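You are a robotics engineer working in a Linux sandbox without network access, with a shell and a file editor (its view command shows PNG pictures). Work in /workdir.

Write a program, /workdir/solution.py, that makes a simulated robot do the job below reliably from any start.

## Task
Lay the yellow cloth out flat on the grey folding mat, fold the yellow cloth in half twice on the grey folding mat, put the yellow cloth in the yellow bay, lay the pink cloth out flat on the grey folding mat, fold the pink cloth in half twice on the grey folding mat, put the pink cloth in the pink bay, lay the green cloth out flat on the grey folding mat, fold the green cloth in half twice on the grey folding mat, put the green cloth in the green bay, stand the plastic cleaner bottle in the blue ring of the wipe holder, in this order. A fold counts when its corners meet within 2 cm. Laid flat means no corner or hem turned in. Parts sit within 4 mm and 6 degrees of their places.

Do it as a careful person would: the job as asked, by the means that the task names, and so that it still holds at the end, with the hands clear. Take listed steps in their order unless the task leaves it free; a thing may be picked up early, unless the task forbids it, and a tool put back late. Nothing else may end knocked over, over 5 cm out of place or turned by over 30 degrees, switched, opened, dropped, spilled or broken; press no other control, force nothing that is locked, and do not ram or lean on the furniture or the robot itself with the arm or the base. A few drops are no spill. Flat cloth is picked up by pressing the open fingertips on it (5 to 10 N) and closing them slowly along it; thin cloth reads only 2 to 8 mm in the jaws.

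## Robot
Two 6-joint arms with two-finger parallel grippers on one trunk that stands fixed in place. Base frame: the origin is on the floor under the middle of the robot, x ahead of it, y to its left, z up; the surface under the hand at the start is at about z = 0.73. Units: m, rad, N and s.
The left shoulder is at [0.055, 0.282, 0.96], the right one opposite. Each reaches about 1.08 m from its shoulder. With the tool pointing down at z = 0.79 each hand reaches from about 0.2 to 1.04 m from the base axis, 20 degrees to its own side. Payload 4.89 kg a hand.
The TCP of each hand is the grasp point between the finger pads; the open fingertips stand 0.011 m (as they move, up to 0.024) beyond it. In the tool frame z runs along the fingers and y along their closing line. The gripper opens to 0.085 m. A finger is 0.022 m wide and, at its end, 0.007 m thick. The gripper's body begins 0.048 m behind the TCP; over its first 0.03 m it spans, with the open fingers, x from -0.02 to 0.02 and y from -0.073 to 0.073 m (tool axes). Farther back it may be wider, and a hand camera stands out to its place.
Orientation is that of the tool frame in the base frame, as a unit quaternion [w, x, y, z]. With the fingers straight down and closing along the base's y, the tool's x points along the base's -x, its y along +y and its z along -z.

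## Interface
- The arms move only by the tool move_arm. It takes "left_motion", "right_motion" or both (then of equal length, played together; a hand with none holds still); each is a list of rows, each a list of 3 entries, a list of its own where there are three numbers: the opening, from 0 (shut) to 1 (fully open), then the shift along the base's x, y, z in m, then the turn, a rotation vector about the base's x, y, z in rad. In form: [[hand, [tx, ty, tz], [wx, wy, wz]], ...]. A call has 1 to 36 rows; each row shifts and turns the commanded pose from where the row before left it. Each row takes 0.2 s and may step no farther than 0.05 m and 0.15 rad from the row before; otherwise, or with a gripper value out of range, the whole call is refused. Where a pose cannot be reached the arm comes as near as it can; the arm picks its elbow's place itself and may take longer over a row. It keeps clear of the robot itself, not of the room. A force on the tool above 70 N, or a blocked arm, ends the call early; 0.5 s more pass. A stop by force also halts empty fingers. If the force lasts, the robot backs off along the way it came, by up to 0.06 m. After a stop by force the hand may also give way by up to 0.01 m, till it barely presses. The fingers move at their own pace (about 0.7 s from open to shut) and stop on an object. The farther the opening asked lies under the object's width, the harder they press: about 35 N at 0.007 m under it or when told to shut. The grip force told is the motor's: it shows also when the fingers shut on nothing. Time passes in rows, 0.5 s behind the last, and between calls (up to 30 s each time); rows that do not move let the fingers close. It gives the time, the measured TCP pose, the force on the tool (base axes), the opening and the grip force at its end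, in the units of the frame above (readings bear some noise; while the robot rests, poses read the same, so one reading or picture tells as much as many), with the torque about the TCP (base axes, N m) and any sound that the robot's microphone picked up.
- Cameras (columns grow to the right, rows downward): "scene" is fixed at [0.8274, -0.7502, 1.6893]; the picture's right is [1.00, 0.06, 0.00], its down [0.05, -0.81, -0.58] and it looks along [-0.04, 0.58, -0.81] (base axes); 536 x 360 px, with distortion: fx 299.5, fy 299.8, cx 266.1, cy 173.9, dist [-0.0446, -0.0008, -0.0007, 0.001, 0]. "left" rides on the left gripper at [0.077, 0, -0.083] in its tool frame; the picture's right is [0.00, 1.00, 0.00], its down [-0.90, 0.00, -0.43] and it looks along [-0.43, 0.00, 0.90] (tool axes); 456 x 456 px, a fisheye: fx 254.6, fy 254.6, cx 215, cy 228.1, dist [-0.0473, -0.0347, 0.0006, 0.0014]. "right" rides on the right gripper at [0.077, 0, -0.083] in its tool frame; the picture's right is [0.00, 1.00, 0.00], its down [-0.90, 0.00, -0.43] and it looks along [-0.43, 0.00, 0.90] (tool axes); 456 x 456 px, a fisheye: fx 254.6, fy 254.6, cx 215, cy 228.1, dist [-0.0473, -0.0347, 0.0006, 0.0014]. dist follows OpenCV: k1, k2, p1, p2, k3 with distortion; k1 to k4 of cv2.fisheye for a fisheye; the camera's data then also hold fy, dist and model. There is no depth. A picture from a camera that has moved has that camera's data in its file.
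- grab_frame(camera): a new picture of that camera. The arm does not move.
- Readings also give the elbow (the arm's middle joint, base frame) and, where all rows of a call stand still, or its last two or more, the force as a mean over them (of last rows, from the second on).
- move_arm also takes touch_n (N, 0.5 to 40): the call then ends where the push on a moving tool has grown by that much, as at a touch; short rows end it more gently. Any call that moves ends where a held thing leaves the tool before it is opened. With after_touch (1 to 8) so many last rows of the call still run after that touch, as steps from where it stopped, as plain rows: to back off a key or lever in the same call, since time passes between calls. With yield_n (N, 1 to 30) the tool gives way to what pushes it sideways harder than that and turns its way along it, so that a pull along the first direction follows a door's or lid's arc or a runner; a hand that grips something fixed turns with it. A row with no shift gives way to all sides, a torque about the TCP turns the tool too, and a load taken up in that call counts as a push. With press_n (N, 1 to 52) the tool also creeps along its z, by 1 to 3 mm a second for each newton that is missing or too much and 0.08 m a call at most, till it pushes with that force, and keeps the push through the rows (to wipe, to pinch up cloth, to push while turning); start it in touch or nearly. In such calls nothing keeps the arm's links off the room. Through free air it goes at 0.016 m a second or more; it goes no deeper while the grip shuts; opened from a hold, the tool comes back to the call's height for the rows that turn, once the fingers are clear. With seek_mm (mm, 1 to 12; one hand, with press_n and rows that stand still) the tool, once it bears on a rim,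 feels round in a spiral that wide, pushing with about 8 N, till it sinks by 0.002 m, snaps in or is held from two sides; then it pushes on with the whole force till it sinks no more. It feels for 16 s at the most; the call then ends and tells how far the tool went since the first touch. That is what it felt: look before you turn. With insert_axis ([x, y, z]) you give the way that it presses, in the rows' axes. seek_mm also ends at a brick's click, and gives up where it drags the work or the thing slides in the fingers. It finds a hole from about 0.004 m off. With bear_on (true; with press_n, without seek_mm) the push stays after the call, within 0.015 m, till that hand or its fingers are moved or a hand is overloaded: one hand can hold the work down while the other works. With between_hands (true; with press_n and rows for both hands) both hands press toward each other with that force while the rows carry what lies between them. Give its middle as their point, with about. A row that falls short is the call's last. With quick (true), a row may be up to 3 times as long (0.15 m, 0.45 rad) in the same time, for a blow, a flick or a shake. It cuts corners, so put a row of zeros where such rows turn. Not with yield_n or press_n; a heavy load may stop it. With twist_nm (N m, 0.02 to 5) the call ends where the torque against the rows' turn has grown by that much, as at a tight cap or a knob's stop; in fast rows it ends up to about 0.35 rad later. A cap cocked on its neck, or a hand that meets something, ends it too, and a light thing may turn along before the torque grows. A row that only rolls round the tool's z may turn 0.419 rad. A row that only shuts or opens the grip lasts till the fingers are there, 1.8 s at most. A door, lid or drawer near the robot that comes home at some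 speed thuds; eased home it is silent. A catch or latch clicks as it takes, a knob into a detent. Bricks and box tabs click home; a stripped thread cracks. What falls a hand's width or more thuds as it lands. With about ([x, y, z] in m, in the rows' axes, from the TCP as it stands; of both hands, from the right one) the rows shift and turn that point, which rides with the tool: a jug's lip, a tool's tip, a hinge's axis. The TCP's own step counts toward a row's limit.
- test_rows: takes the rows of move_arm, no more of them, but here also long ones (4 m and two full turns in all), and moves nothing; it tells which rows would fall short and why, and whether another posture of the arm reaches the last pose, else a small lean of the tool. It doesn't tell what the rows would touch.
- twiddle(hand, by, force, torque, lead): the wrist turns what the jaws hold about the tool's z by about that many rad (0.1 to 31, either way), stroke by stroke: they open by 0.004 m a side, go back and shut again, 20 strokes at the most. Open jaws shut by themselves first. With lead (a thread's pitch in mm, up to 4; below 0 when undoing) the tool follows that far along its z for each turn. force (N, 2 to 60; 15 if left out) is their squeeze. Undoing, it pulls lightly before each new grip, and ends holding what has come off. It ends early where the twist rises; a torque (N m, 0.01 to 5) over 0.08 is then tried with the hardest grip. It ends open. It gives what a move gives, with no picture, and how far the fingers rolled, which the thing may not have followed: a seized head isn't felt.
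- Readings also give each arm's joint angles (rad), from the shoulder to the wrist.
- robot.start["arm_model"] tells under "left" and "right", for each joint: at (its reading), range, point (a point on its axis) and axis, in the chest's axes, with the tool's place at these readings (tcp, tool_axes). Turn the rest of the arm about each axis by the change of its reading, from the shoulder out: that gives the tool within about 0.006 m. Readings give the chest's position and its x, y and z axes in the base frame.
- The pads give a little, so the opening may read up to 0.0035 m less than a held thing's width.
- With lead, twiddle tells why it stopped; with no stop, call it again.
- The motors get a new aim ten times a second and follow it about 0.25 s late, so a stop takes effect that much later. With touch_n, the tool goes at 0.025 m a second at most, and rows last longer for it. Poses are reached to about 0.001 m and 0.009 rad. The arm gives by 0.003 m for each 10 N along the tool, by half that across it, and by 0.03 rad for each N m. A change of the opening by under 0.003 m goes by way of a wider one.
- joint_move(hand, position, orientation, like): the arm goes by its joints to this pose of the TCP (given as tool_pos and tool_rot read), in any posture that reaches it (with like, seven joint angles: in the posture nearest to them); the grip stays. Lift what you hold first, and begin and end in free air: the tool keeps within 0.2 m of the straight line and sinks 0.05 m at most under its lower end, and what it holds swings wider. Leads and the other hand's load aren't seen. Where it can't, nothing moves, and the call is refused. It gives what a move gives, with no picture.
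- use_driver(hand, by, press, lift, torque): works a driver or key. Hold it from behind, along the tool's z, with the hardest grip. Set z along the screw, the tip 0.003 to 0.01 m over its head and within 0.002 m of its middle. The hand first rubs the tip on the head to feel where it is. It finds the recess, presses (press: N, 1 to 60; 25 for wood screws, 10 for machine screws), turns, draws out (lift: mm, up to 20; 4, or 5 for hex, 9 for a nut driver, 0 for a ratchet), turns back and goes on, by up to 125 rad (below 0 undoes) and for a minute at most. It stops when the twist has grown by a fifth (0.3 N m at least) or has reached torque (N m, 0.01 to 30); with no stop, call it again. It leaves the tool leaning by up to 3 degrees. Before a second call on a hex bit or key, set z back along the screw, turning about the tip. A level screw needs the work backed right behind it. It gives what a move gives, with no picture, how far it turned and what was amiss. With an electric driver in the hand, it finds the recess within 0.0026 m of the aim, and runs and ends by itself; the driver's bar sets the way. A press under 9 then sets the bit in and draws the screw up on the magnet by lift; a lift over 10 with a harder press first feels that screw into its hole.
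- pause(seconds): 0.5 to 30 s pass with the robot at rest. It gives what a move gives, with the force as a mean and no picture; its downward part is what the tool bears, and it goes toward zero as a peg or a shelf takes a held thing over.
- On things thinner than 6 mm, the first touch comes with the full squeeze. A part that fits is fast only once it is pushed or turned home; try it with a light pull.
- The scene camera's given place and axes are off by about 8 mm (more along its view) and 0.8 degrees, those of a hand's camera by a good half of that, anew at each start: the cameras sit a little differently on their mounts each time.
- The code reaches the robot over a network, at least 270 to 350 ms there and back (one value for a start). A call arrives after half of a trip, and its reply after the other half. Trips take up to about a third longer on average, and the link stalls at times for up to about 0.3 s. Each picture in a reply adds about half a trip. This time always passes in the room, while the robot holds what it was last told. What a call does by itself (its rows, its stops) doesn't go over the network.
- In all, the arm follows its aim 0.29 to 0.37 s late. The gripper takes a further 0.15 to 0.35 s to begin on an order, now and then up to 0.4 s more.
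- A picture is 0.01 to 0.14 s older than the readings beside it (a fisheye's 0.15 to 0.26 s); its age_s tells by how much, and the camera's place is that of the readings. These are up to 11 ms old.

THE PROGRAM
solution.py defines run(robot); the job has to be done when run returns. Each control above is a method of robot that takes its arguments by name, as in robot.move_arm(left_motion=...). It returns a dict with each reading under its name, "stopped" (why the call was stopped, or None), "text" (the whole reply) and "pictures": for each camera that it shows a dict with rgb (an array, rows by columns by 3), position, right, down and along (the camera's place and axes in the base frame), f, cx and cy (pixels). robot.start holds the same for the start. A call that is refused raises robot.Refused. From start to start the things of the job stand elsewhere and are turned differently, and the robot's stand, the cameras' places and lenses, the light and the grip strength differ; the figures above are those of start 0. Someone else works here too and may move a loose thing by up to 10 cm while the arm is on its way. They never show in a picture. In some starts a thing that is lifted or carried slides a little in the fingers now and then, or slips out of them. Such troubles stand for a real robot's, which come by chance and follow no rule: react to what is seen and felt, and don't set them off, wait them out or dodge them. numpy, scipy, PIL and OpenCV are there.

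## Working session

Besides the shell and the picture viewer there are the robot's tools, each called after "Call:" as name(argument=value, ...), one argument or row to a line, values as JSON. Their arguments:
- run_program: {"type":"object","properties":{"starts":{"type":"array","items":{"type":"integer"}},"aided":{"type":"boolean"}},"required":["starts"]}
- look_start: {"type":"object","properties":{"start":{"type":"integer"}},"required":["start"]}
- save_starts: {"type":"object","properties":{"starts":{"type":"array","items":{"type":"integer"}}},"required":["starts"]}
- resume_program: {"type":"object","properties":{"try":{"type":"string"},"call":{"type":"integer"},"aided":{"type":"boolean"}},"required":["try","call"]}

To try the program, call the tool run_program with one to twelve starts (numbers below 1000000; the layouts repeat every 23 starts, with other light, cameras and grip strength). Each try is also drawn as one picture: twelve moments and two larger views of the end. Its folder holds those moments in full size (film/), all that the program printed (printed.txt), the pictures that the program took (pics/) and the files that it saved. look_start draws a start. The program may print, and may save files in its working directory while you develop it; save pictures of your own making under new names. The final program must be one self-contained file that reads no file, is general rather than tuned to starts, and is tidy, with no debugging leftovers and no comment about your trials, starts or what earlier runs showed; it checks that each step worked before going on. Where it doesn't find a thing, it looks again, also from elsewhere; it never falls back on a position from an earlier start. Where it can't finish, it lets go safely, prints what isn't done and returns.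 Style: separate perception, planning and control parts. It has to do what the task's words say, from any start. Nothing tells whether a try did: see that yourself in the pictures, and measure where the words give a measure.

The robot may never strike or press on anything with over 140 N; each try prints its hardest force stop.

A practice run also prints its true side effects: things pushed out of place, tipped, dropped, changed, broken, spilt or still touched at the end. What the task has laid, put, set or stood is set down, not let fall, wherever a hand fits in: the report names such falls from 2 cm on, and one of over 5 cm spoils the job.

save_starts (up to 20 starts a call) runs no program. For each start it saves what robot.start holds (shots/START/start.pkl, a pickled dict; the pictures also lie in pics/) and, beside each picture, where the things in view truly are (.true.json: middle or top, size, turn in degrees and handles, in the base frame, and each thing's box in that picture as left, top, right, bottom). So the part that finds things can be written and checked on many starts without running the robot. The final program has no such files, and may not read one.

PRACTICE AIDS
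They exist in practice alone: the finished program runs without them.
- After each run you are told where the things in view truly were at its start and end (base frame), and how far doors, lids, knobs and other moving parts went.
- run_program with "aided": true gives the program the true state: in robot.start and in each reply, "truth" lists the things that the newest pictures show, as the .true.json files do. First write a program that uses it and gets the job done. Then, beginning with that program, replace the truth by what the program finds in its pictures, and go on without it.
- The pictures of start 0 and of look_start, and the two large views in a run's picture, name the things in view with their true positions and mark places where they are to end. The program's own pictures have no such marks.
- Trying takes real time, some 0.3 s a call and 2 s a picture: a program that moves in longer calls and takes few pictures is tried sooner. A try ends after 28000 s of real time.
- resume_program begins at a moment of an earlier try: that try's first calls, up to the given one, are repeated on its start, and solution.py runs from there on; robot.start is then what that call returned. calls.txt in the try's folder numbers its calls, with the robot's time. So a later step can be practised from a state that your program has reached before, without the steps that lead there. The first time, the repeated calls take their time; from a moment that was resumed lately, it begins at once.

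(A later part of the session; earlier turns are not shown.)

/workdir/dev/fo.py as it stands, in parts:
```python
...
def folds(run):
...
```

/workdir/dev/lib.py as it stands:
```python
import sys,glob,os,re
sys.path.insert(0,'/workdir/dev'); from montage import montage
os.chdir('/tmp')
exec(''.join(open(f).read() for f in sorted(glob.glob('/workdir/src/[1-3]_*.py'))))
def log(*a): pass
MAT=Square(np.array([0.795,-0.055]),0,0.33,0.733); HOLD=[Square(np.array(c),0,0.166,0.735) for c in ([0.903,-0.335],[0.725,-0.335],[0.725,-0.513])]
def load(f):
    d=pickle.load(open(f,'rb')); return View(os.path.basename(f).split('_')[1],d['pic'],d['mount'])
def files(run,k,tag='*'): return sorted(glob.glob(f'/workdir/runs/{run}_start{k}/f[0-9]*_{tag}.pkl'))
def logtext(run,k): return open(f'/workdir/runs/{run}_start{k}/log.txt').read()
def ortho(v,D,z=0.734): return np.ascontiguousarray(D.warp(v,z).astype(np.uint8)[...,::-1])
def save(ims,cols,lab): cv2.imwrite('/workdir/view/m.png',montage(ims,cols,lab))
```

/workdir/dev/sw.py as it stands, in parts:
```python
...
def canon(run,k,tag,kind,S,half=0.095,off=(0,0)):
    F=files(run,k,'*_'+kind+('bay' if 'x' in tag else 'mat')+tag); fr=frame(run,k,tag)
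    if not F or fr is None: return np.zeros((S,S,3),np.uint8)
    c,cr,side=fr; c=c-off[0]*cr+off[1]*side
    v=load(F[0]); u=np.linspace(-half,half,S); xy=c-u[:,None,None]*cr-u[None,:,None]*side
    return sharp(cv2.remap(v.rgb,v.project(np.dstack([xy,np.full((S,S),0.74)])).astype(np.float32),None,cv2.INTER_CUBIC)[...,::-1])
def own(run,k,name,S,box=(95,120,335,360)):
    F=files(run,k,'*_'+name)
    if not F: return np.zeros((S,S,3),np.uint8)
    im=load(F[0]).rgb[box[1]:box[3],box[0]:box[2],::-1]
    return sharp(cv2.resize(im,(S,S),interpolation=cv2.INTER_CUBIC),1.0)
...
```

View /workdir/view/m.png

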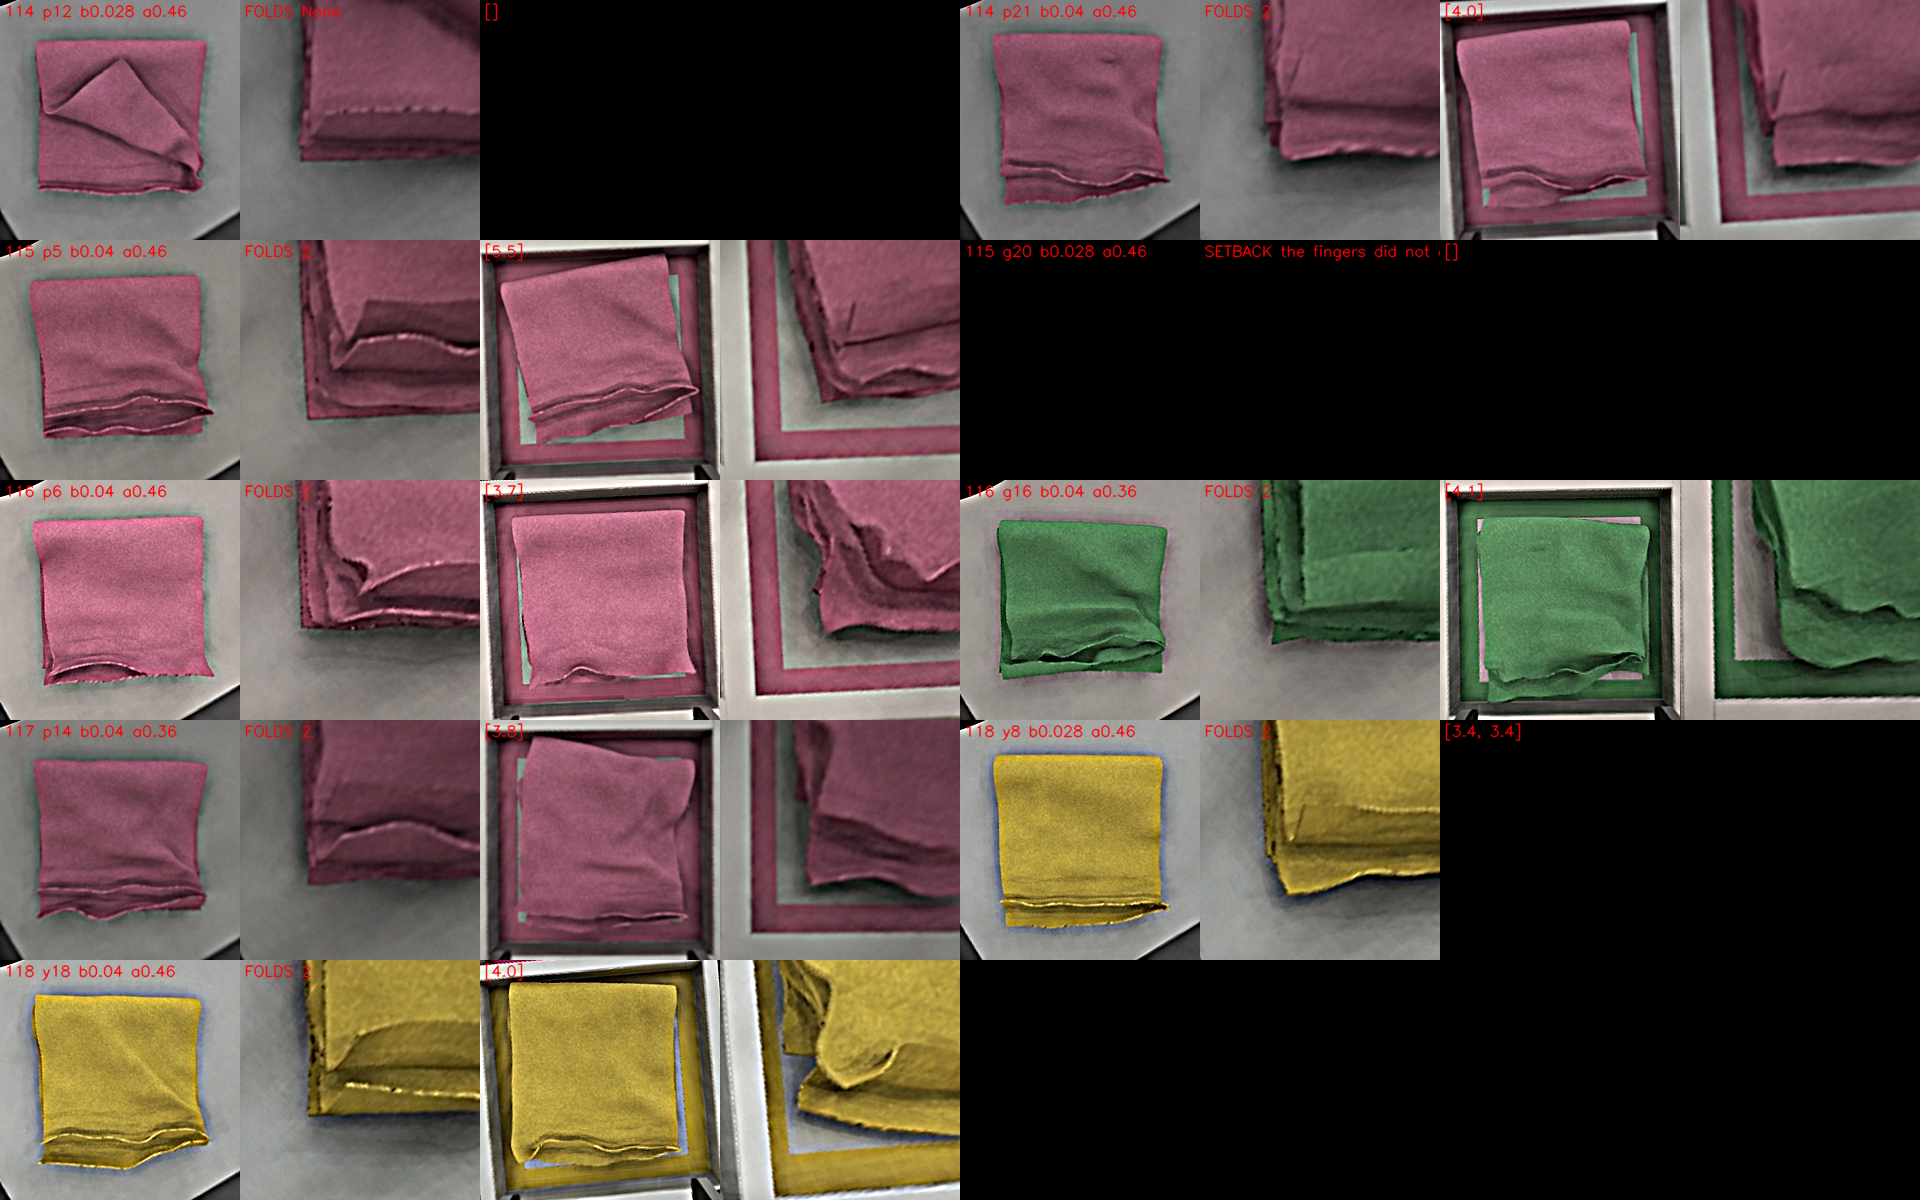

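```bash
cd /workdir && cat > dev/fe.py <<'EOF'
import sys; A2=sys.argv; sys.argv=['x']
exec(open('/workdir/dev/fo.py').read().split("if __name__=='__main__':\n    run=ARG")[0])
run=A2[1]; R=list(folds(run)); S=320; ims=[];lab=[]
for i in map(int,A2[2:]):
    r=R[i]; k,t,n=r['k'],r['tag'],r['nxt']; box=(65,130,365,430)
    ims+=[own(run,k,'right_p'+t,S,box),own(run,k,'left_p'+t,S,box),own(run,k,'right_e'+t,S,box),own(run,k,'left_e'+t,S,box),canon(run,k,n,'l',S),canon(run,k,n,'k',S,0.045,(0.045,0.045))]
    lab+=['%d %s %s b%s a%s'%(i,k,t,r['mode'].get('bite'),r['mode'].get('arc')),str(r['pinch']),'','','','']
save(ims,6,lab)
EOF
python3 dev/fe.py 020 0 5 11 4
```

```text
(no output)
```

View /workdir/view/m.png

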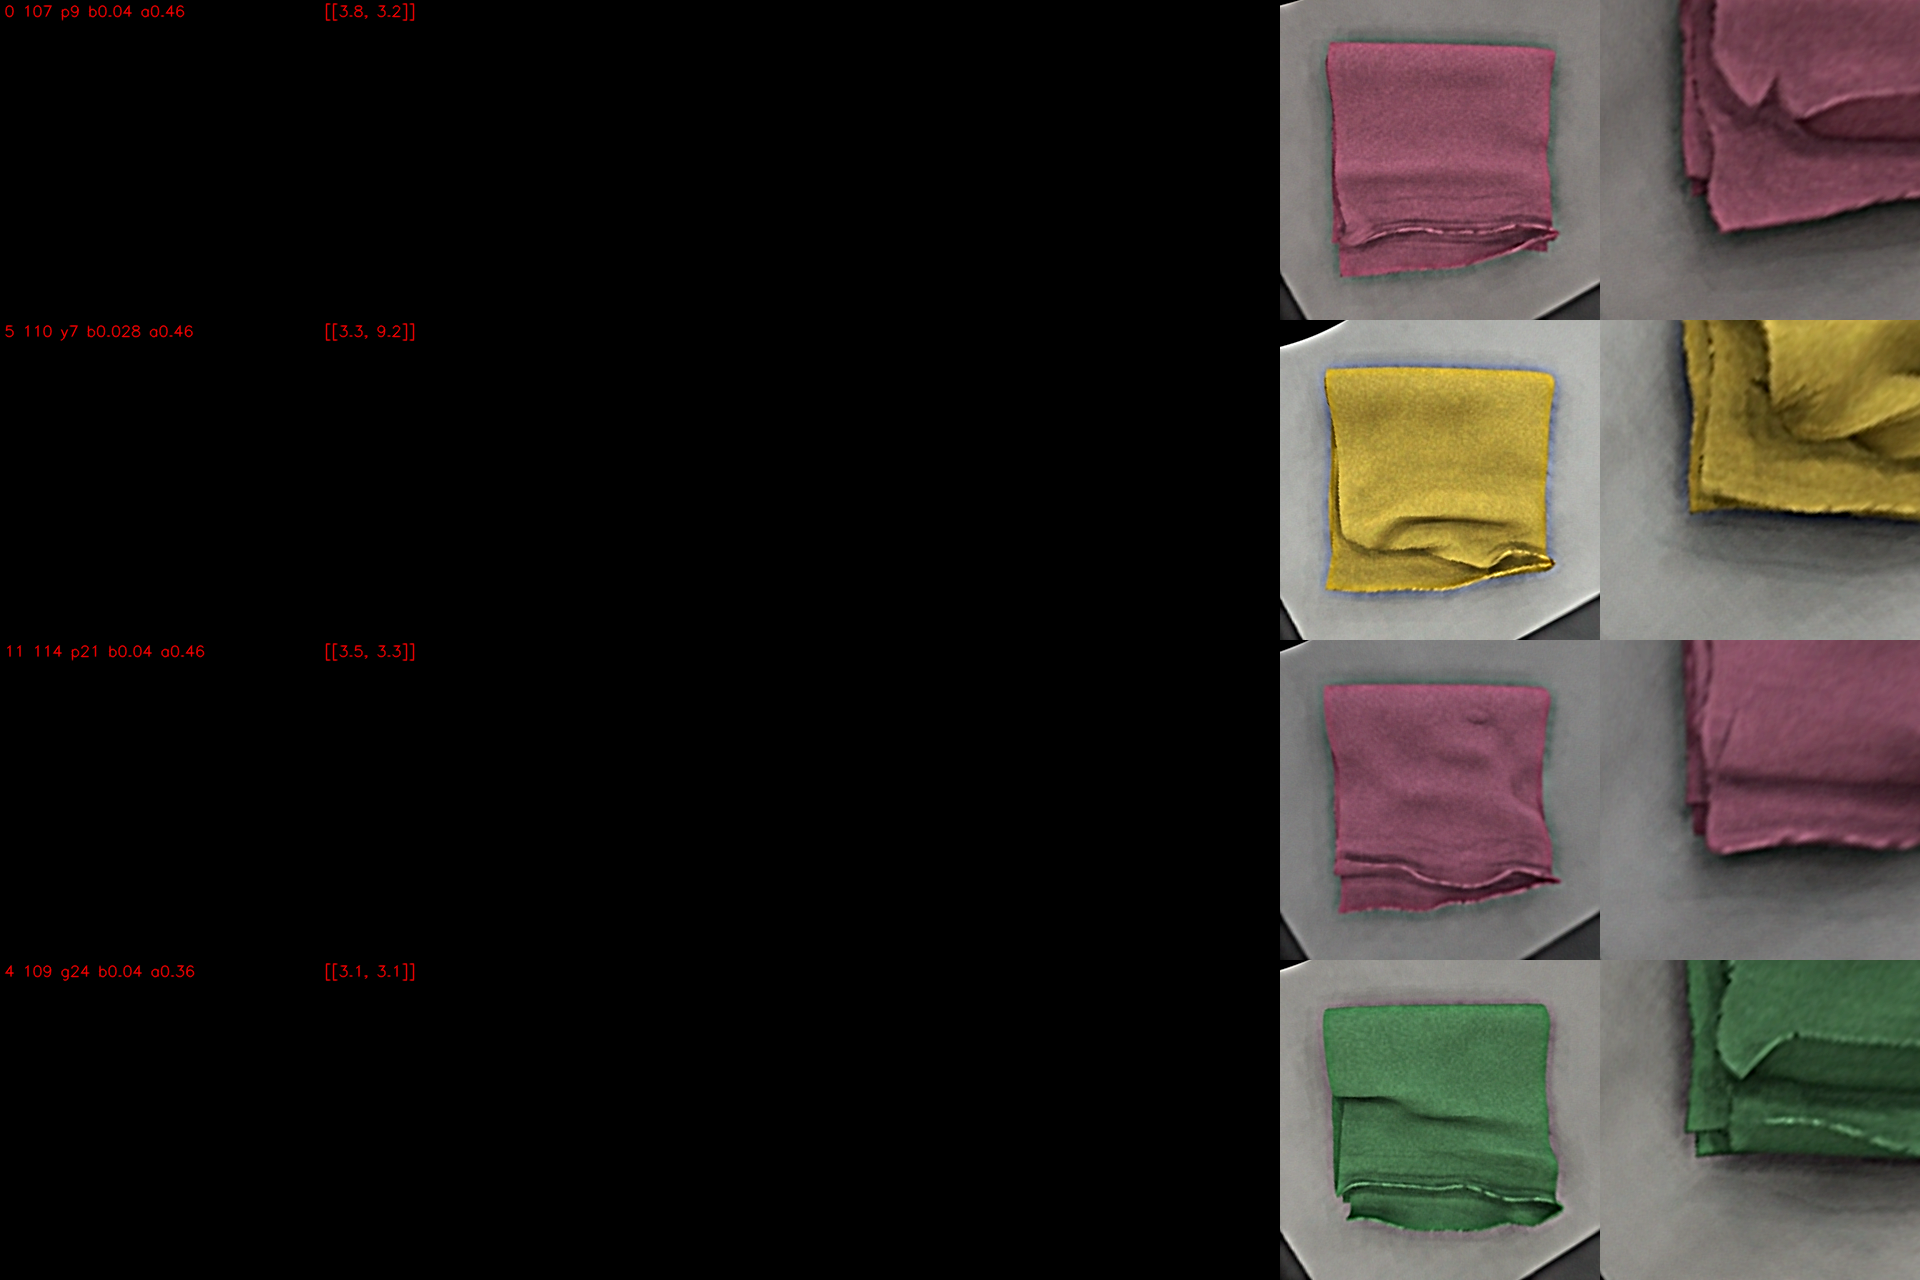

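```bash
cd /workdir && sed -i "s/F=files(run,k,'\*_'+name)/F=files(run,k,name if name[:4] in ('left','righ') else '*_'+name)/" dev/sw.py && python3 dev/fe.py 020 0 5 11 4
```

```text
(no output)
```

View /workdir/view/m.png

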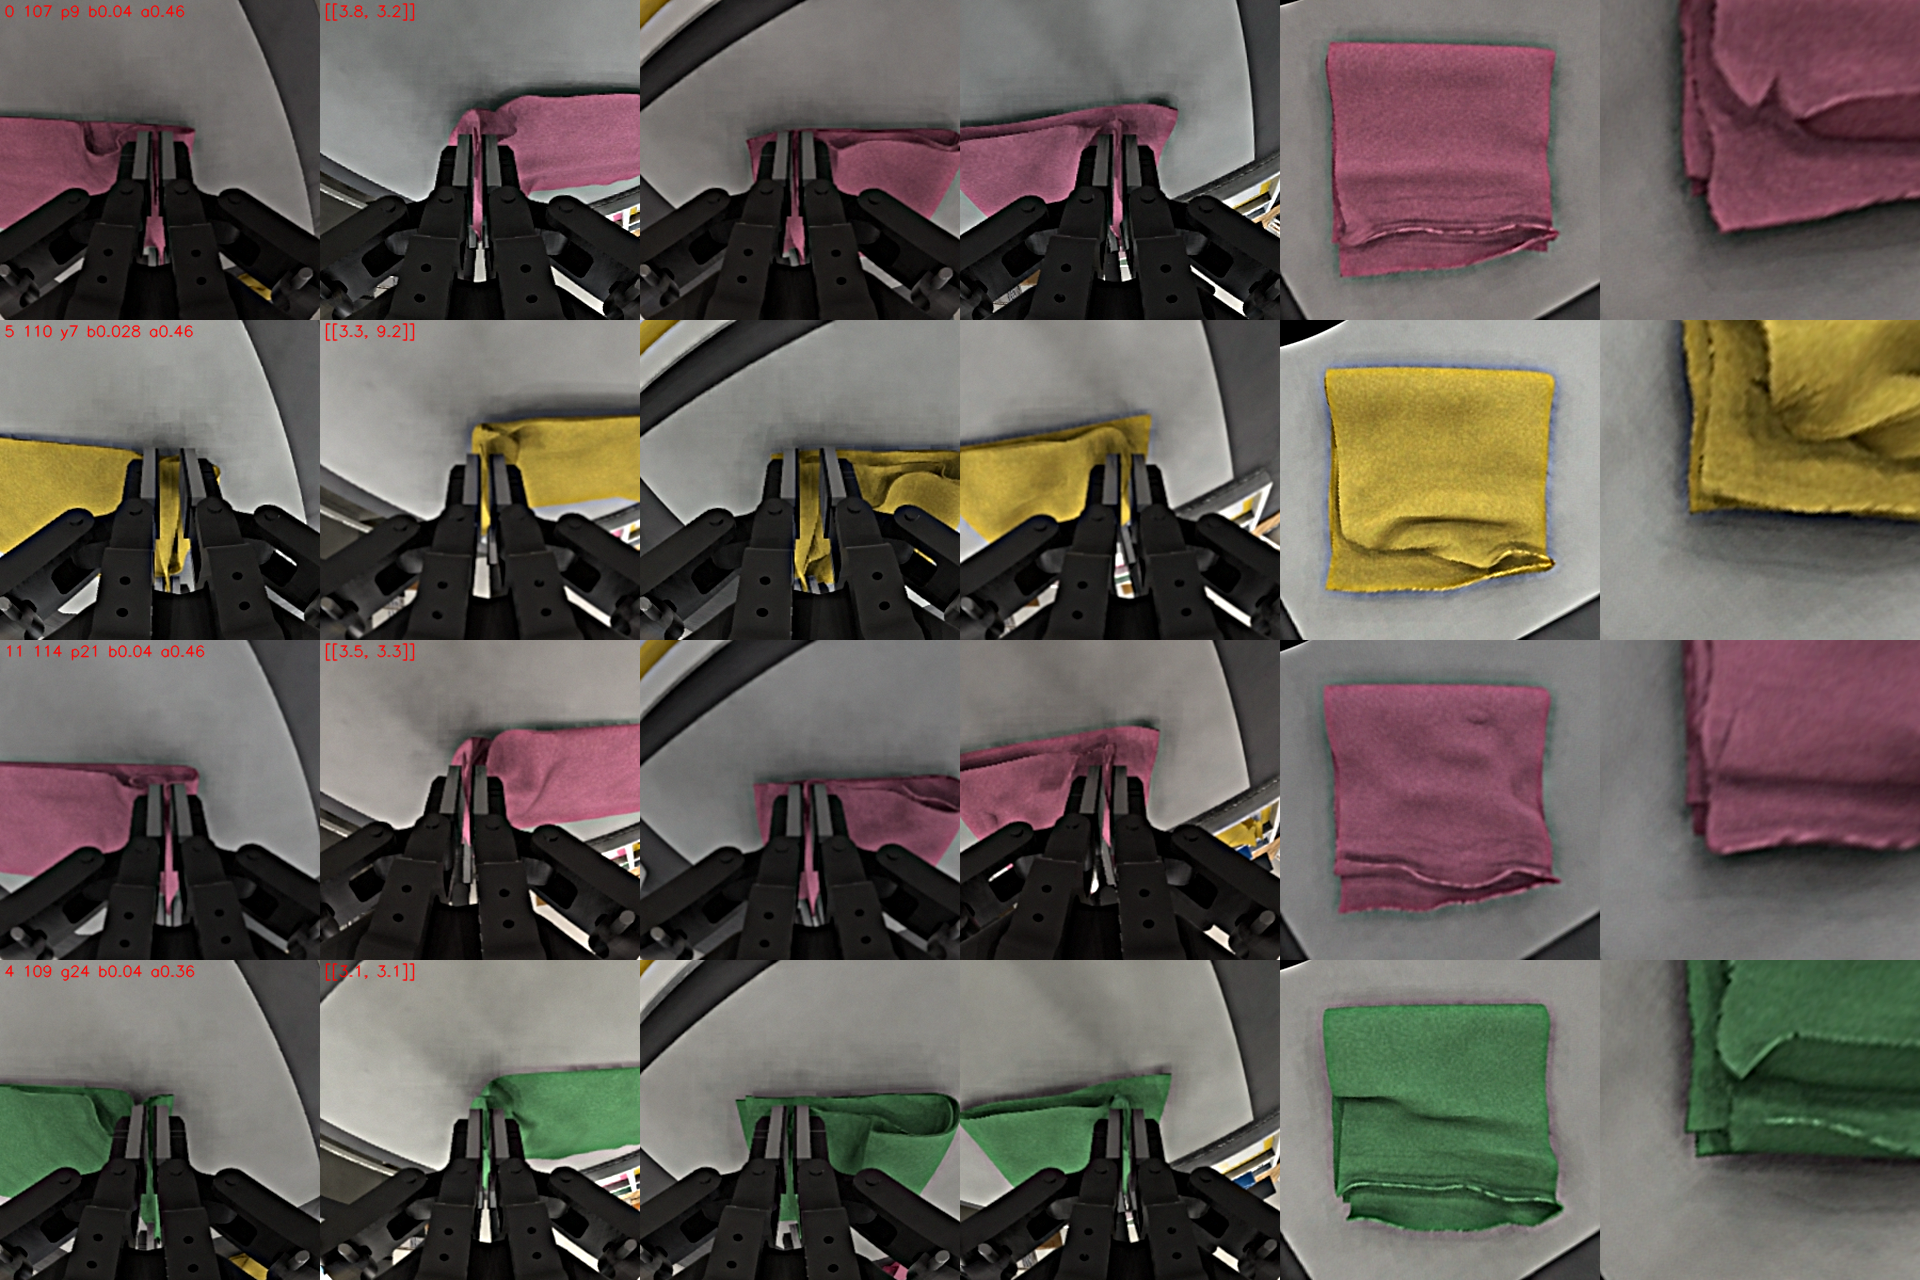

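```bash
cd /workdir; for r in 003 005 007 009 013 016 018 019 020; do n=$(ls -d runs/${r}_start* 2>/dev/null | wc -l); echo -n "run $r n=$n: "; for d in $(ls -d runs/${r}_start* | head -6); do [ -f $d/log.txt ] && awk '/^t .* real /{t=$2; r=$4} /^SEE/{g++} END{if(t>0) printf "%.1f(%d/go) ", r/t, (g?r/g:0)}' $d/log.txt; done; echo; done; grep -n "SEE\|chosen\|FLAT" runs/020_start109/log.txt | cut -c1-190 | sed -n 14,60p; cat dev/seq.py | head -20
```

```text
run 003 n=1: 
run 005 n=12: 1.2(0/go) 1.2(0/go) 1.5(0/go) 1.2(0/go) 1.1(0/go) 1.1(0/go) 
run 007 n=1: 2.1(0/go) 
run 009 n=12: 3.1(74/go) 3.5(92/go) 3.1(93/go) 3.1(81/go) 3.5(83/go) 2.0(0/go) 
run 013 n=12: 3.7(90/go) 3.6(99/go) 3.5(91/go) 3.8(104/go) 3.7(97/go) 3.7(102/go) 
run 016 n=12: 2.6(77/go) 2.4(71/go) 2.5(60/go) 2.6(70/go) 2.6(68/go) 2.5(69/go) 
run 018 n=12: 4.1(119/go) 4.0(124/go) 3.8(111/go) 3.9(125/go) 3.9(115/go) 3.9(126/go) 
run 019 n=12: 4.6(144/go) 4.3(133/go) 4.4(159/go) 5.0(155/go) 4.8(167/go) 4.7(140/go) 
run 020 n=12: 4.8(141/go) 4.9(141/go) 4.8(111/go) 5.0(131/go) 5.5(168/go) 5.5(163/go) 
223:chosen P2_V0.51 {'left': ([0.824, 0.097], 1.81), 'right': ([0.867, -0.095], -1.33)}
252:SEE g7 area 0.0459 centre [0.6825, -0.0432] sides [0.2437, 0.1953, 0.2448, 0.1807] gaps [0.0075, 0.0034, 0.0005, 0.0032] stray 0.0058 skew 0.0462 yaw -0.0177
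256:chosen TOW {'left': ([0.761, 0.066], -3.09), 'right': ([0.772, -0.153], -3.09)}
268:SEE g8 area 0.0634 centre [0.7773, -0.053] sides [0.2578, 0.2598, 0.2447, 0.2456] gaps [0.0036, 0.0018, 0.007, 0.0103] stray 0.013 skew 0.075 yaw -0.0397
272:chosen RUB15 {'left': ([0.665, 0.041], 3.12), 'right': ([0.666, -0.147], 1.55)}
284:SEE g9 area 0.0636 centre [0.7779, -0.0516] sides [0.2566, 0.2535, 0.2435, 0.2539] gaps [0.0033, 0.002, 0.0025, 0.0013] stray 0.0127 skew 0.071 yaw -0.0363
289:chosen P2_V1.11 {'left': ([0.877, 0.058], 1.47), 'right': ([0.874, -0.171], -1.59)}
318:SEE g10 area 0.0478 centre [0.682, -0.0576] sides [0.1837, 0.2533, 0.1935, 0.2548] gaps [0.0039, 0.0036, 0.0021, 0.0021] stray 0.0025 skew 0.027 yaw -0.0389
322:chosen TOW {'left': ([0.771, 0.053], 3.08), 'right': ([0.758, -0.175], 3.08)}
334:SEE g11 area 0.0637 centre [0.7747, -0.0563] sides [0.245, 0.2555, 0.2511, 0.2563] gaps [0.004, 0.001, 0.0008, 0.001] stray 0.0113 skew 0.0556 yaw -0.0058
339:chosen P2_V0.97 {'left': ([0.877, 0.059], 1.54), 'right': ([0.872, -0.174], -1.5)}
368:SEE g12 area 0.0504 centre [0.6857, -0.0547] sides [0.1987, 0.2553, 0.1966, 0.2545] gaps [0.0037, 0.0034, 0.0008, 0.0016] stray 0.0025 skew 0.028 yaw -0.0273
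372:chosen TOW {'left': ([0.775, 0.059], 3.13), 'right': ([0.772, -0.17], 3.13)}
384:SEE g13 area 0.0642 centre [0.7707, -0.06] sides [0.2562, 0.2542, 0.2556, 0.245] gaps [0.0035, 0.0026, 0.0008, 0.0022] stray 0.0106 skew 0.0551 yaw 0.036
389:chosen P2_V0.98 {'left': ([0.856, 0.057], 1.62), 'right': ([0.877, -0.174], -1.55)}
418:SEE g14 area 0.0455 centre [0.6775, -0.0451] sides [0.2539, 0.1829, 0.2574, 0.1737] gaps [0.0012, 0.0015, 0.003, 0.0049] stray 0.0032 skew 0.0629 yaw 0.0015
422:chosen TOW {'left': ([0.749, 0.073], -3.1), 'right': ([0.759, -0.157], -3.1)}
434:SEE g15 area 0.0639 centre [0.771, -0.0532] sides [0.2448, 0.2557, 0.2505, 0.2575] gaps [0.0038, 0.0004, 0.0008, 0.0014] stray 0.011 skew 0.0545 yaw -0.0196
439:chosen P2_V1.00 {'left': ([0.877, 0.063], 1.48), 'right': ([0.867, -0.174], -1.53)}
468:SEE g16 area 0.0490 centre [0.683, -0.0492] sides [0.255, 0.2, 0.2558, 0.1825] gaps [0.0011, 0.0026, 0.0027, 0.0007] stray 0.0021 skew 0.052 yaw -0.0018
472:chosen TOW {'left': ([0.761, 0.07], -3.09), 'right': ([0.774, -0.16], -3.09)}
484:SEE g17 area 0.0648 centre [0.7715, -0.0588] sides [0.2567, 0.2587, 0.2566, 0.2436] gaps [0.0038, 0.0014, 0.0019, 0.0012] stray 0.0132 skew 0.0776 yaw 0.0355
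489:chosen P2_V1.15 {'left': ([0.866, 0.06], 1.52), 'right': ([0.876, -0.174], -1.57)}
518:SEE g18 area 0.0493 centre [0.6842, -0.0574] sides [0.1859, 0.2572, 0.1994, 0.2552] gaps [0.0017, 0.0026, 0.0035, 0.0016] stray 0.0035 skew 0.0513 yaw -0.0542
522:chosen TOW {'left': ([0.775, 0.052], 3.09), 'right': ([0.762, -0.178], 3.09)}
534:SEE g19 area 0.0644 centre [0.7699, -0.0565] sides [0.2532, 0.2563, 0.2456, 0.2569] gaps [0.003, 0.0005, 0.0009, 0.0015] stray 0.0092 skew 0.0184 yaw -0.0102
539:chosen P2_V1.06 {'left': ([0.872, 0.059], 1.52), 'right': ([0.869, -0.175], -1.57)}
568:SEE g20 area 0.0487 centre [0.6828, -0.0658] sides [0.1843, 0.2571, 0.1955, 0.2554] gaps [0.0033, 0.0033, 0.0014, 0.0011] stray 0.0028 skew 0.0645 yaw -0.077
572:chosen TOW {'left': ([0.774, 0.045], 3.07), 'right': ([0.758, -0.188], 3.07)}
584:SEE g21 area 0.0643 centre [0.7707, -0.0607] sides [0.2564, 0.2556, 0.256, 0.2443] gaps [0.0024, 0.0033, 0.0008, 0.0017] stray 0.0116 skew 0.0612 yaw 0.0331
589:chosen P2_V0.93 {'left': ([0.855, 0.057], 1.62), 'right': ([0.875, -0.175], -1.52)}
618:SEE g22 area 0.0471 centre [0.68, -0.052] sides [0.2525, 0.184, 0.2569, 0.1871] gaps [0.0012, 0.0045, 0.0036, 0.0042] stray 0.0032 skew 0.0304 yaw -0.006
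622:chosen TOW {'left': ([0.763, 0.063], 3.12), 'right': ([0.758, -0.167], 3.12)}
634:SEE g23 area 0.0657 centre [0.7791, -0.0585] sides [0.2574, 0.257, 0.2526, 0.2571] gaps [0.0032, 0.0001, 0.0014, 0.0011] stray 0.0032 skew 0.0201 yaw 0.0001
638:chosen F1 {'left': ([0.778, 0.056], 1.56), 'right': ([0.776, -0.173], 1.56)}
664:SEE g24 area 0.0327 centre [0.7846, -0.0636] sides [0.2579, 0.1274, 0.2583, 0.1269] gaps [0.0035, 0.002, 0.0019, 0.0003] stray 0.0023 skew 0.0214 yaw -0.5594
668:chosen FO {'left': ([0.713, 0.037], -2.15), 'right': ([0.661, -0.047], -2.15)} (0.06, 0.45) [0.862, -0.1134] [0.837, -0.5471]
698:SEE g25 area 0.0163 centre [0.8461, -0.099] sides [0.1231, 0.1271, 0.1369, 0.1289] gaps [0.0037, 0.0116, 0.0074, 0.0027] stray 0.0086 skew 0.0787 yaw -0.5549
716:chosen ST {'right': ([0.858, -0.156], 0.19)}
772:SEE y26 area 0.0156 centre [0.778, 0.2403] sides [0.1777, 0.0281, 0.1531, 0.187] gaps [0.0132, 0.0004, 0.0007, 0.0014] stray 0.0217 skew 0.5696 yaw 0.3188
"""python3 dev/seq.py RUN STEP COLS starts... : one top view per SEE, with the grips chosen next"""
exec(open('/workdir/dev/lib.py').read())
run,step,cols=sys.argv[1],float(sys.argv[2]),int(sys.argv[3]); ims=[];lab=[]
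for k in sys.argv[4:]:
    k,_,pat=k.partition(':')
    L=logtext(run,k).splitlines(); n0=len(ims)
    for i,l in enumerate(L):
        if not l.startswith('SEE') or not re.search(pat,l.split()[1]): continue
        looks=[int(x.split()[1]) for x in L[:i] if x.startswith('look')][-2:]
        v=load(glob.glob(f'/workdir/runs/{run}_start{k}/f{looks[0]:03d}_*.pkl')[0])
        c=np.array(eval(re.search(r'centre (\[.*?\])',l).group(1))); c=np.array([0.785,-0.045]) if len([x for x in L[:i] if x.startswith('look') and x.split()[-1]==l.split()[1]])==2 else c
        D=Grid(c,[0.175,0.195],step); im=ortho(v,D); t=''
        for x in L[i+1:]:
            if x.startswith('SEE'): break
            if x.startswith('chosen'):
                for h,(p,a) in eval(x[x.index('{'):]).items():
                    p=np.array(p); q=lambda u:tuple(np.round(D.pixels(u)).astype(int).tolist())
                    cv2.line(im,q(p-0.014*perp(heading(a))),q(p+0.014*perp(heading(a))),(255,0,0) if h=='left' else (0,0,255),2)
                t+=' '+x.split()[1]
            if x.startswith('PINCH'): t+=' g'+'/'.join('%.1f'%(1000*g) for g in eval(x[6:]).values())
```

```bash
cd /workdir && sed -n 255,621p src/2_perception.py
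```

```text
    @property
    def cornerness(self):
        """0..1: how much it looks like a real corner of the cloth lying flat."""
        square = bell(self.angle - np.pi / 2, 0.3)
        return square * min(self.straight / 0.04, 1) * (0.3 + 0.7 * bell(max(self.height, 0), 0.012))


def outline_turns(outline, span):
    """The angle between the chords that reach so many points back and ahead from each point."""
    return wrap(bearing(np.roll(outline, -span, 0) - outline) - bearing(outline - np.roll(outline, span, 0)))


def find_tips(outline):
    turn = outline_turns(outline, 10)
    peaks = (turn > 0.5) & (turn >= np.max([np.roll(turn, k) for k in range(-9, 10)], axis=0))
    tips = []
    for i in np.flatnonzero(peaks):
        lines, straight = [], []
        for way in (1, -1):
            leg = outline[(i + way * np.arange(4, 70)) % len(outline)]
            point, direction = fit_line(leg[:19])
            strays = np.abs(cross(leg - point, direction)) > 0.001 + 0.08 * norm(leg - leg[0])
            lines.append((point, direction))
            straight.append(0.001 * (4 + np.argmax(np.r_[strays, True])))
        legs = np.array([direction for _, direction in lines])
        apex = meet(*lines)
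        sharp = norm(apex - outline[i]) < 0.0045
        tips.append(Tip(apex if sharp else outline[i], legs, np.arccos(np.clip(legs[0] @ legs[1], -1, 1)),
                        min(straight) * (1 if sharp else 0.4)))
    return tips


def pair_tips(views, tip_sets, z):
    """The tips that both views show, placed in space."""
    matches = []
    for (i, a), (j, b) in product(*map(enumerate, tip_sets)):
        if norm(a.xy - b.xy) < 0.04 and a.outward @ b.outward > 0.6:
            rays = [unit(at(tip.xy, z) - view.place) for tip, view in zip((a, b), views)]
            point, miss = triangulate([view.place for view in views], rays)
            if miss < 0.003 and -0.007 < point[2] - z < 0.05:
                matches.append((miss + 0.1 * abs(point[2] - z), i, j, point))
    tips, used = [], set()
    for _, i, j, point in sorted(matches, key=lambda match: match[0]):
        if not used & {(0, i), (1, j)}:
            used |= {(0, i), (1, j)}
            a, b = tip_sets[0][i], tip_sets[1][j]
            angle = max(a.angle, b.angle, key=lambda value: abs(value - np.pi / 2))
            tips.append(Tip(point[:2], unit(a.legs + b.legs), (a.angle + b.angle + angle) / 3,
                            (a.straight + b.straight) / 2, point[2] - z))
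    return tips


@dataclass
class Quad:
    """Four straight sides fitted to an outline."""
    corners: np.ndarray     # counterclockwise
    gaps: np.ndarray        # from each corner to the outline
    stray: float            # the outline's greatest distance from the sides

    @property
    def centre(self):
        return self.corners.mean(0)

    @property
    def sides(self):
        return norm(np.roll(self.corners, -1, 0) - self.corners)

    @property
    def middles(self):
        return (np.roll(self.corners, -1, 0) + self.corners) / 2

    @property
    def normals(self):
        along = unit(np.roll(self.corners, -1, 0) - self.corners)
        return np.c_[along[:, 1], -along[:, 0]]

    @property
    def skew(self):
        return np.abs((self.normals * np.roll(self.normals, 1, 0)).sum(1)).max()


def fit_quad(outline):
    box = cv2.boxPoints(cv2.minAreaRect((outline * 1000).astype(np.float32))).astype(float) / 1000
    quad = Quad(box if area_of(box) > 0 else box[::-1], np.zeros(4), 0.0)
    for _ in range(2):
        lines = []
        nearest = (outline @ quad.normals.T - (quad.middles * quad.normals).sum(1)).argmax(1)
        for k in range(4):
            along = (outline - quad.middles[k]) @ perp(quad.normals[k])
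            points = outline[(nearest == k) & (np.abs(along) < 0.42 * quad.sides[k])]
            lines.append(fit_line(points) if len(points) > 20 else (quad.middles[k], perp(quad.normals[k])))
        quad.corners = np.array([meet(lines[k - 1], lines[k]) for k in range(4)])
    quad.gaps = norm(outline[:, None] - quad.corners).min(0)
    quad.stray = np.abs((outline @ quad.normals.T - (quad.middles * quad.normals).sum(1)).max(1)).max()
    return quad


@dataclass
class Cloth:
    """A cloth as seen from above."""
    outline: np.ndarray
    tips: list
    shade: np.ndarray       # the shadow beside each point of the outline: hardly any where a hem lies flat
    others: np.ndarray      # points of the other cloths nearby

    def __post_init__(self):
        self.area = area_of(self.outline)
        moments = cv2.moments((self.outline * 1000).astype(np.float32))
        self.centre = np.array([moments["m10"], moments["m01"]]) / moments["m00"] / 1000
        self.quad = fit_quad(self.outline)
        for corner in self.hem_crossings():
            if not any(tip.cornerness > 0.6 and norm(tip.xy - corner.xy) < 0.012 for tip in self.tips):
                self.tips = [tip for tip in self.tips if norm(tip.xy - corner.xy) > 0.035] + [corner]

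    def hem_crossings(self):
        """The points where two long straight hems would meet squarely, though the corner itself may be ragged."""
        corners = self.quad.corners
        for k, corner in enumerate(corners):
            legs = unit(corners[[k - 1, k - 3]] - corner)
            probes = corner + np.linspace(0.04, 0.13, 8)[:, None, None] * legs
            stray = norm(probes[..., None, :] - self.outline).min(-1).max()
            if self.quad.gaps[k] < 0.022 and stray < 0.006 and abs(legs[0] @ legs[1]) < 0.28:
                yield Tip(corner, legs, np.arccos(legs[0] @ legs[1]), 0.03)

    def index(self, xy):
        return int(norm(self.outline - xy).argmin())

    def is_blunt(self, corner):
        """Whether the outline stays too far from this corner, and turns too gently there, for its tip to lie out."""
        turn = outline_turns(self.outline, 11).take(self.index(corner) + np.arange(-20, 21), mode="wrap").max()
        return turn < min(0.6 + 45 * norm(self.border_point(corner) - corner), 0.95)

    def border_point(self, xy):
        return self.outline[self.index(xy)]

    def outermost(self, xy, out):
        """Where a finger that comes in against out, in line with xy, first meets the cloth."""
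        offsets = self.outline - xy
        return xy + (offsets[np.abs(offsets @ perp(out)) < 0.012] @ out).max(initial=-0.03) * out

    def border(self, a, b):
        """The numbers of the outline's points from a to b, the shorter way round."""
        first, count = self.index(a), len(self.outline)
        span = (self.index(b) - first + count // 2) % count - count // 2
        return (first + np.arange(0, span + np.sign(span + 0.5), np.sign(span + 0.5)).astype(int)) % count

    def run(self, tip, way):
        """The outline from a tip on (way: 1 or -1), as far as it goes without a bend."""
        points = self.outline[(self.index(tip.xy) + way * np.arange(int(1000 * CLOTH_SIDE))) % len(self.outline)]
        course = bearing(points[14:] - points[:-14])[3:]
        bends = np.abs(wrap(course - course[6])) > 0.33
        return points[:10 + np.argmax(np.r_[bends, True])]

    def room(self, xy):
        """How far a point is from the other cloths."""
        return norm(self.others - xy).min() if len(self.others) else 1.0


def edge_shade(views, outline, z):
    """How much darker the surface is right beside each point of an outline than a little farther out."""
    along = unit(np.roll(outline, -4, 0) - np.roll(outline, 4, 0))
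    out = np.c_[along[:, 1], -along[:, 0]]
    xy = outline[:, None] + np.arange(0.001, 0.018, 0.001)[:, None] * out[:, None]
    shades, facing = [], []
    for view in views:
        level = sample(view.rgb.max(2).astype(np.float32), view.project(np.dstack([xy, np.full(xy.shape[:2], z)])))
        level = cv2.GaussianBlur(level, (1, 13), 0, sigmaY=3)
        shades.append(1 - level[:, :6].min(1) / np.maximum(level[:, 11:].mean(1), 1))
        facing.append(((view.place[:2] - outline) * out).sum(1))
    return np.clip(np.where(facing[0] > facing[1], *shades), 0, 0.4)


def cloth_mask(top, colour, grid, bay):
    """Where a top view has this colour on the table, less the narrow frame of the bay that has it too."""
    table, away = np.zeros(grid.shape, np.uint8), np.ones(grid.shape, np.uint8)
    grid.fill(table, Square(TABLE_MIDDLE, 0.0, 2 * TABLE_HALF.max(), TABLE_Z), 1)
    mask = cv2.morphologyEx(colour_mask(top, colour), cv2.MORPH_CLOSE, np.ones((3, 3))) & table
    grid.fill(away, bay, 0, HOLDER_WALL)
    if (mask > away).any():
        width = int(1.7 * BAY_FRAME / grid.step) | 1
        away |= cv2.morphologyEx(mask, cv2.MORPH_OPEN, np.ones((width, width)))
    return mask & away


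def find_cloth(views, colour, grid, z, bays):
    """The cloth of this colour in two views."""
    tops = [balanced(grid.warp(view, z + CLOTH_THICKNESS)) for view in views]
    masks = [cloth_mask(top, colour, grid, bays[colour]) for top in tops]
    both = outline_of(masks[0] & masks[1], grid)
    if both is None:
        return None
    tips = pair_tips(views, [find_tips(outline_of(mask, grid)) for mask in masks], z + CLOTH_THICKNESS)
    for tip in find_tips(both):
        if all(norm(tip.xy - known.xy) > 0.015 for known in tips):
            tips.append(replace(tip, straight=0.5 * tip.straight, height=0.01))
    others = np.zeros((0, 2))
    for other in set(CLOTHS) - {colour}:
        mask = colour_mask(np.ascontiguousarray(tops[0][::4, ::4]), other)
        points = grid.xy(4 * np.argwhere(cv2.morphologyEx(mask, cv2.MORPH_OPEN, np.ones((3, 3))))[:, ::-1])
        others = np.vstack([others, points[bays[other].outside(points) > HOLDER_WALL]])
    return Cloth(both, tips, edge_shade(views, both, z), others)


def spot_cloth(views, colour, bay):
    """The middle of the largest patch of this colour on the table in any of the views."""
    grid = Grid(TABLE_MIDDLE, TABLE_HALF, 0.004)
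    patches = []
    for view in views:
        mask = cloth_mask(balanced(grid.warp(view, TABLE_Z + 0.01)), colour, grid, bay)
        patches += blobs(cv2.morphologyEx(mask, cv2.MORPH_OPEN, np.ones((5, 5))))[:1]
    patch = max(patches, key=cv2.contourArea, default=None)
    if patch is None or cv2.contourArea(patch) * grid.step ** 2 < 0.003:
        return None
    return grid.xy(patch[:, 0].mean(0))


def cover_behind(view, colour, xy):
    """The share of a whole cloth that lies on the table behind this point of its front edge."""
    grid = Grid(xy + [CLOTH_SIDE / 2, 0], np.array([0.5, 0.72]) * CLOTH_SIDE, 0.002)
    return colour_mask(balanced(grid.warp(view, MAT_Z)), colour).sum() * (grid.step / CLOTH_SIDE) ** 2


def is_flat(cloth):
    """Whether all four hems lie out straight at their full length."""
    quad = cloth.quad
    return (quad.sides.min() > CLOTH_SIDE - 0.012 and quad.sides.max() < 1.1 * CLOTH_SIDE and quad.skew < 0.08
            and quad.gaps.max() < 0.008 and quad.stray < 0.009 and not any(map(cloth.is_blunt, quad.corners)))


def find_flaw(cloth):
    """Where an outline falls most short of the whole square: by how much, at which point, and the normals there."""
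    def square(x):
        return Square(x[:2], x[2], CLOTH_SIDE, MAT_Z)

    guess = [*cloth.quad.centre, bearing(cloth.quad.normals[0])]
    whole = square(least_squares(lambda x: square(x).outside(cloth.outline[::8]), guess, loss="cauchy", f_scale=0.0015).x)
    flaws = []
    for normal, share in product(whole.normals(), (*np.linspace(-0.7, 0.7, 9), 1.0)):
        xy = whole.centre + CLOTH_SIDE / 2 * (normal + share * perp(normal))
        depth = norm(cloth.outline - xy).min()
        if share == 1:
            flaws.append((max(depth, 0.011 * cloth.is_blunt(xy)), xy, [normal, perp(normal)]))
        else:
            flaws.append((depth, xy, [normal]))
    return max(flaws, key=lambda flaw: flaw[0])


def is_halved(cloth):
    """Whether the outline is that of the cloth folded once, with its layers on each other."""
    quad = cloth.quad
    excess = np.roll(quad.sides, -quad.sides.argmin()) - CLOTH_SIDE / np.array([2, 1, 2, 1])
    return (np.abs(excess).max() < 0.014 and excess[::2].max() < 0.0095 and quad.skew < 0.15
            and quad.gaps.max() < 0.014 and quad.stray < 0.011)


def is_quartered(cloth, crease, loose):
    """Whether the outline is that of the cloth folded twice, with its layers on each other.

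    The last crease lies toward crease and the corners toward loose; across from them it may be round.
    """
    quad = cloth.quad
    depth, width = (np.ptp(cloth.outline @ normal) - CLOTH_SIDE / 2
                    for normal in np.roll(quad.normals, -np.argmax(quad.normals @ crease), 0)[:2])
    gaps = np.delete(quad.gaps, np.argmin(quad.corners @ loose))
    log('QUART', depth, width, gaps, cloth.area / (CLOTH_SIDE / 2) ** 2, quad.skew)  #DBG
    return (-0.008 < depth < 0.014 and -0.008 < width < 0.017 and gaps.max() < 0.014 and quad.skew < 0.21
            and cloth.area > 0.9 * (CLOTH_SIDE / 2) ** 2)


def is_stowed(views, colour, bay):
    """Whether a folded cloth covers the middle of its bay and keeps within the walls."""
    grid = Grid(bay.centre, bay.side / 2 + 0.04, 0.001)
    masks = [colour_mask(balanced(grid.warp(view, bay.z + 0.004)), colour) for view in views]
    middle, within = np.zeros((2, *grid.shape), np.uint8)
    grid.fill(middle, bay, 1, -BAY_FRAME - 0.003)
    grid.fill(within, bay, 1, 0.004)
    covered, beyond = (masks[0] & masks[1] & middle).sum(), ((masks[0] & masks[1]) > within).sum()
    log('STOWED', covered * grid.step ** 2 / (CLOTH_SIDE / 2) ** 2, beyond * grid.step ** 2)  #DBG
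    return covered * grid.step ** 2 > 0.86 * (CLOTH_SIDE / 2) ** 2 and beyond * grid.step ** 2 < 0.0002


# ---------------------------------------------------------------- the holder and the bottle

def find_bay(view, colour):
    """The square that a frame of this colour marks on the holder's floor."""
    grid = Grid(TABLE_MIDDLE, TABLE_HALF, 0.0015)
    mask = colour_mask(balanced(grid.warp(view, HOLDER_FLOOR_Z)), colour)
    count, labels, boxes, _ = cv2.connectedComponentsWithStats(1 - mask, connectivity=4)
    for label in range(1, count):
        if 0.008 < boxes[label, cv2.CC_STAT_AREA] * grid.step ** 2 < 0.04:
            outline = outline_of((labels == label).astype(np.uint8), grid)
            quad = fit_quad(outline)
            if np.ptp(quad.sides) < 0.012 and quad.skew < 0.1 and quad.stray < 0.008:
                yaw = np.angle(np.exp(4j * bearing(quad.normals)).sum()) / 4
                return Square(quad.centre, yaw, quad.sides.mean() + 2 * BAY_FRAME, HOLDER_FLOOR_Z)
    return None


def coloured_blobs(view, colour):
    mask = colour_mask(balanced(view.rgb), colour)
    return [contour for contour in blobs(mask) if cv2.contourArea(contour) > 12]


@dataclass
class Ring:
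    centre: np.ndarray
    radius: float           # outside
    top: float


def find_ring(views, near):
    """Fits an upright cylinder to the blue patch near a point, as all the views show it."""
    borders = []
    for view in views:
        for contour in coloured_blobs(view, "blue"):
            pixels = contour[:, 0].astype(float)
            xy = view.on_plane(pixels, HOLDER_FLOOR_Z + 0.02)
            if 0.002 < abs(area_of(xy)) < 0.012 and norm(xy.mean(0) - near) < 0.3:
                borders.append((view, pixels + 0.5 * unit(pixels - pixels.mean(0)), xy.mean(0)))
                break
    if not borders:
        return None
    feet = np.vstack([view.on_plane(pixels, HOLDER_FLOOR_Z) for view, pixels, _ in borders])
    slopes = np.vstack([view.on_plane(pixels, HOLDER_FLOOR_Z + 1) for view, pixels, _ in borders]) - feet

    def misfit(x):
        rise = np.clip(((x[:2] - feet) * slopes).sum(1) / (slopes ** 2).sum(1), 0, x[3])
        return norm(feet + rise[:, None] * slopes - x[:2]) - x[2]

    fit = least_squares(misfit, [*borders[0][2], 0.035, 0.03], loss="soft_l1", f_scale=0.001)
    return Ring(fit.x[:2], fit.x[2], HOLDER_FLOOR_Z + fit.x[3]) if np.median(np.abs(fit.fun)) < 0.003 else None


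def cap_sights(view):
    """The ray to each orange patch, and the angle that the patch spans."""
    for contour in coloured_blobs(view, "orange")[:8]:
        moments = cv2.moments(contour)
        middle = np.array([moments["m10"], moments["m01"]]) / moments["m00"]
        yield view.rays(middle)[0], np.sqrt(moments["m00"] + len(contour) / 2) / view.focal[0]


def shows_cap(view, cap):
    """Whether the bottle's cap is still at this point."""
    distance = norm(cap - view.place)
    log('SHOWS', [(round(norm(view.place + distance * ray - cap), 4), round(width * distance, 4)) for ray, width in cap_sights(view)])  #DBG
    return any(norm(view.place + distance * ray - cap) < 0.01 and 0.018 < width * distance < 0.034
               for ray, width in cap_sights(view))


def find_cap(views):
    """The middle of the bottle's orange cap, from the two views that place it best."""
    sights = [(view, *sight) for view in views for sight in cap_sights(view)]
    best, least = None, np.inf
    for pair in combinations(sights, 2):
        (a, ray_a, _), (b, ray_b, _) = pair
        parallax = norm(np.cross(ray_a, ray_b))
        if a is b or parallax < 0.2:
            continue
        point, miss = triangulate([a.place, b.place], [ray_a, ray_b])
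        widths = [width * (point - view.place) @ ray for view, ray, width in pair]
        on_table = (np.abs(point[:2] - TABLE_MIDDLE) < TABLE_HALF).all() and -0.01 < point[2] - TABLE_Z < 0.22
        if on_table and miss < 0.015 and 0.016 < min(widths) and max(widths) < 0.04:
            doubt = (miss + 0.004 * sum(norm(point - view.place) for view in (a, b))) / parallax
            if doubt < least:
                best, least = point, doubt
    return best
```

```bash
cd /workdir && python3 dev/seq.py 020 0.0009 5 '109:g(8|9|11|13|15|17|19|21|23|10)$'
```

```text
(no output)
```

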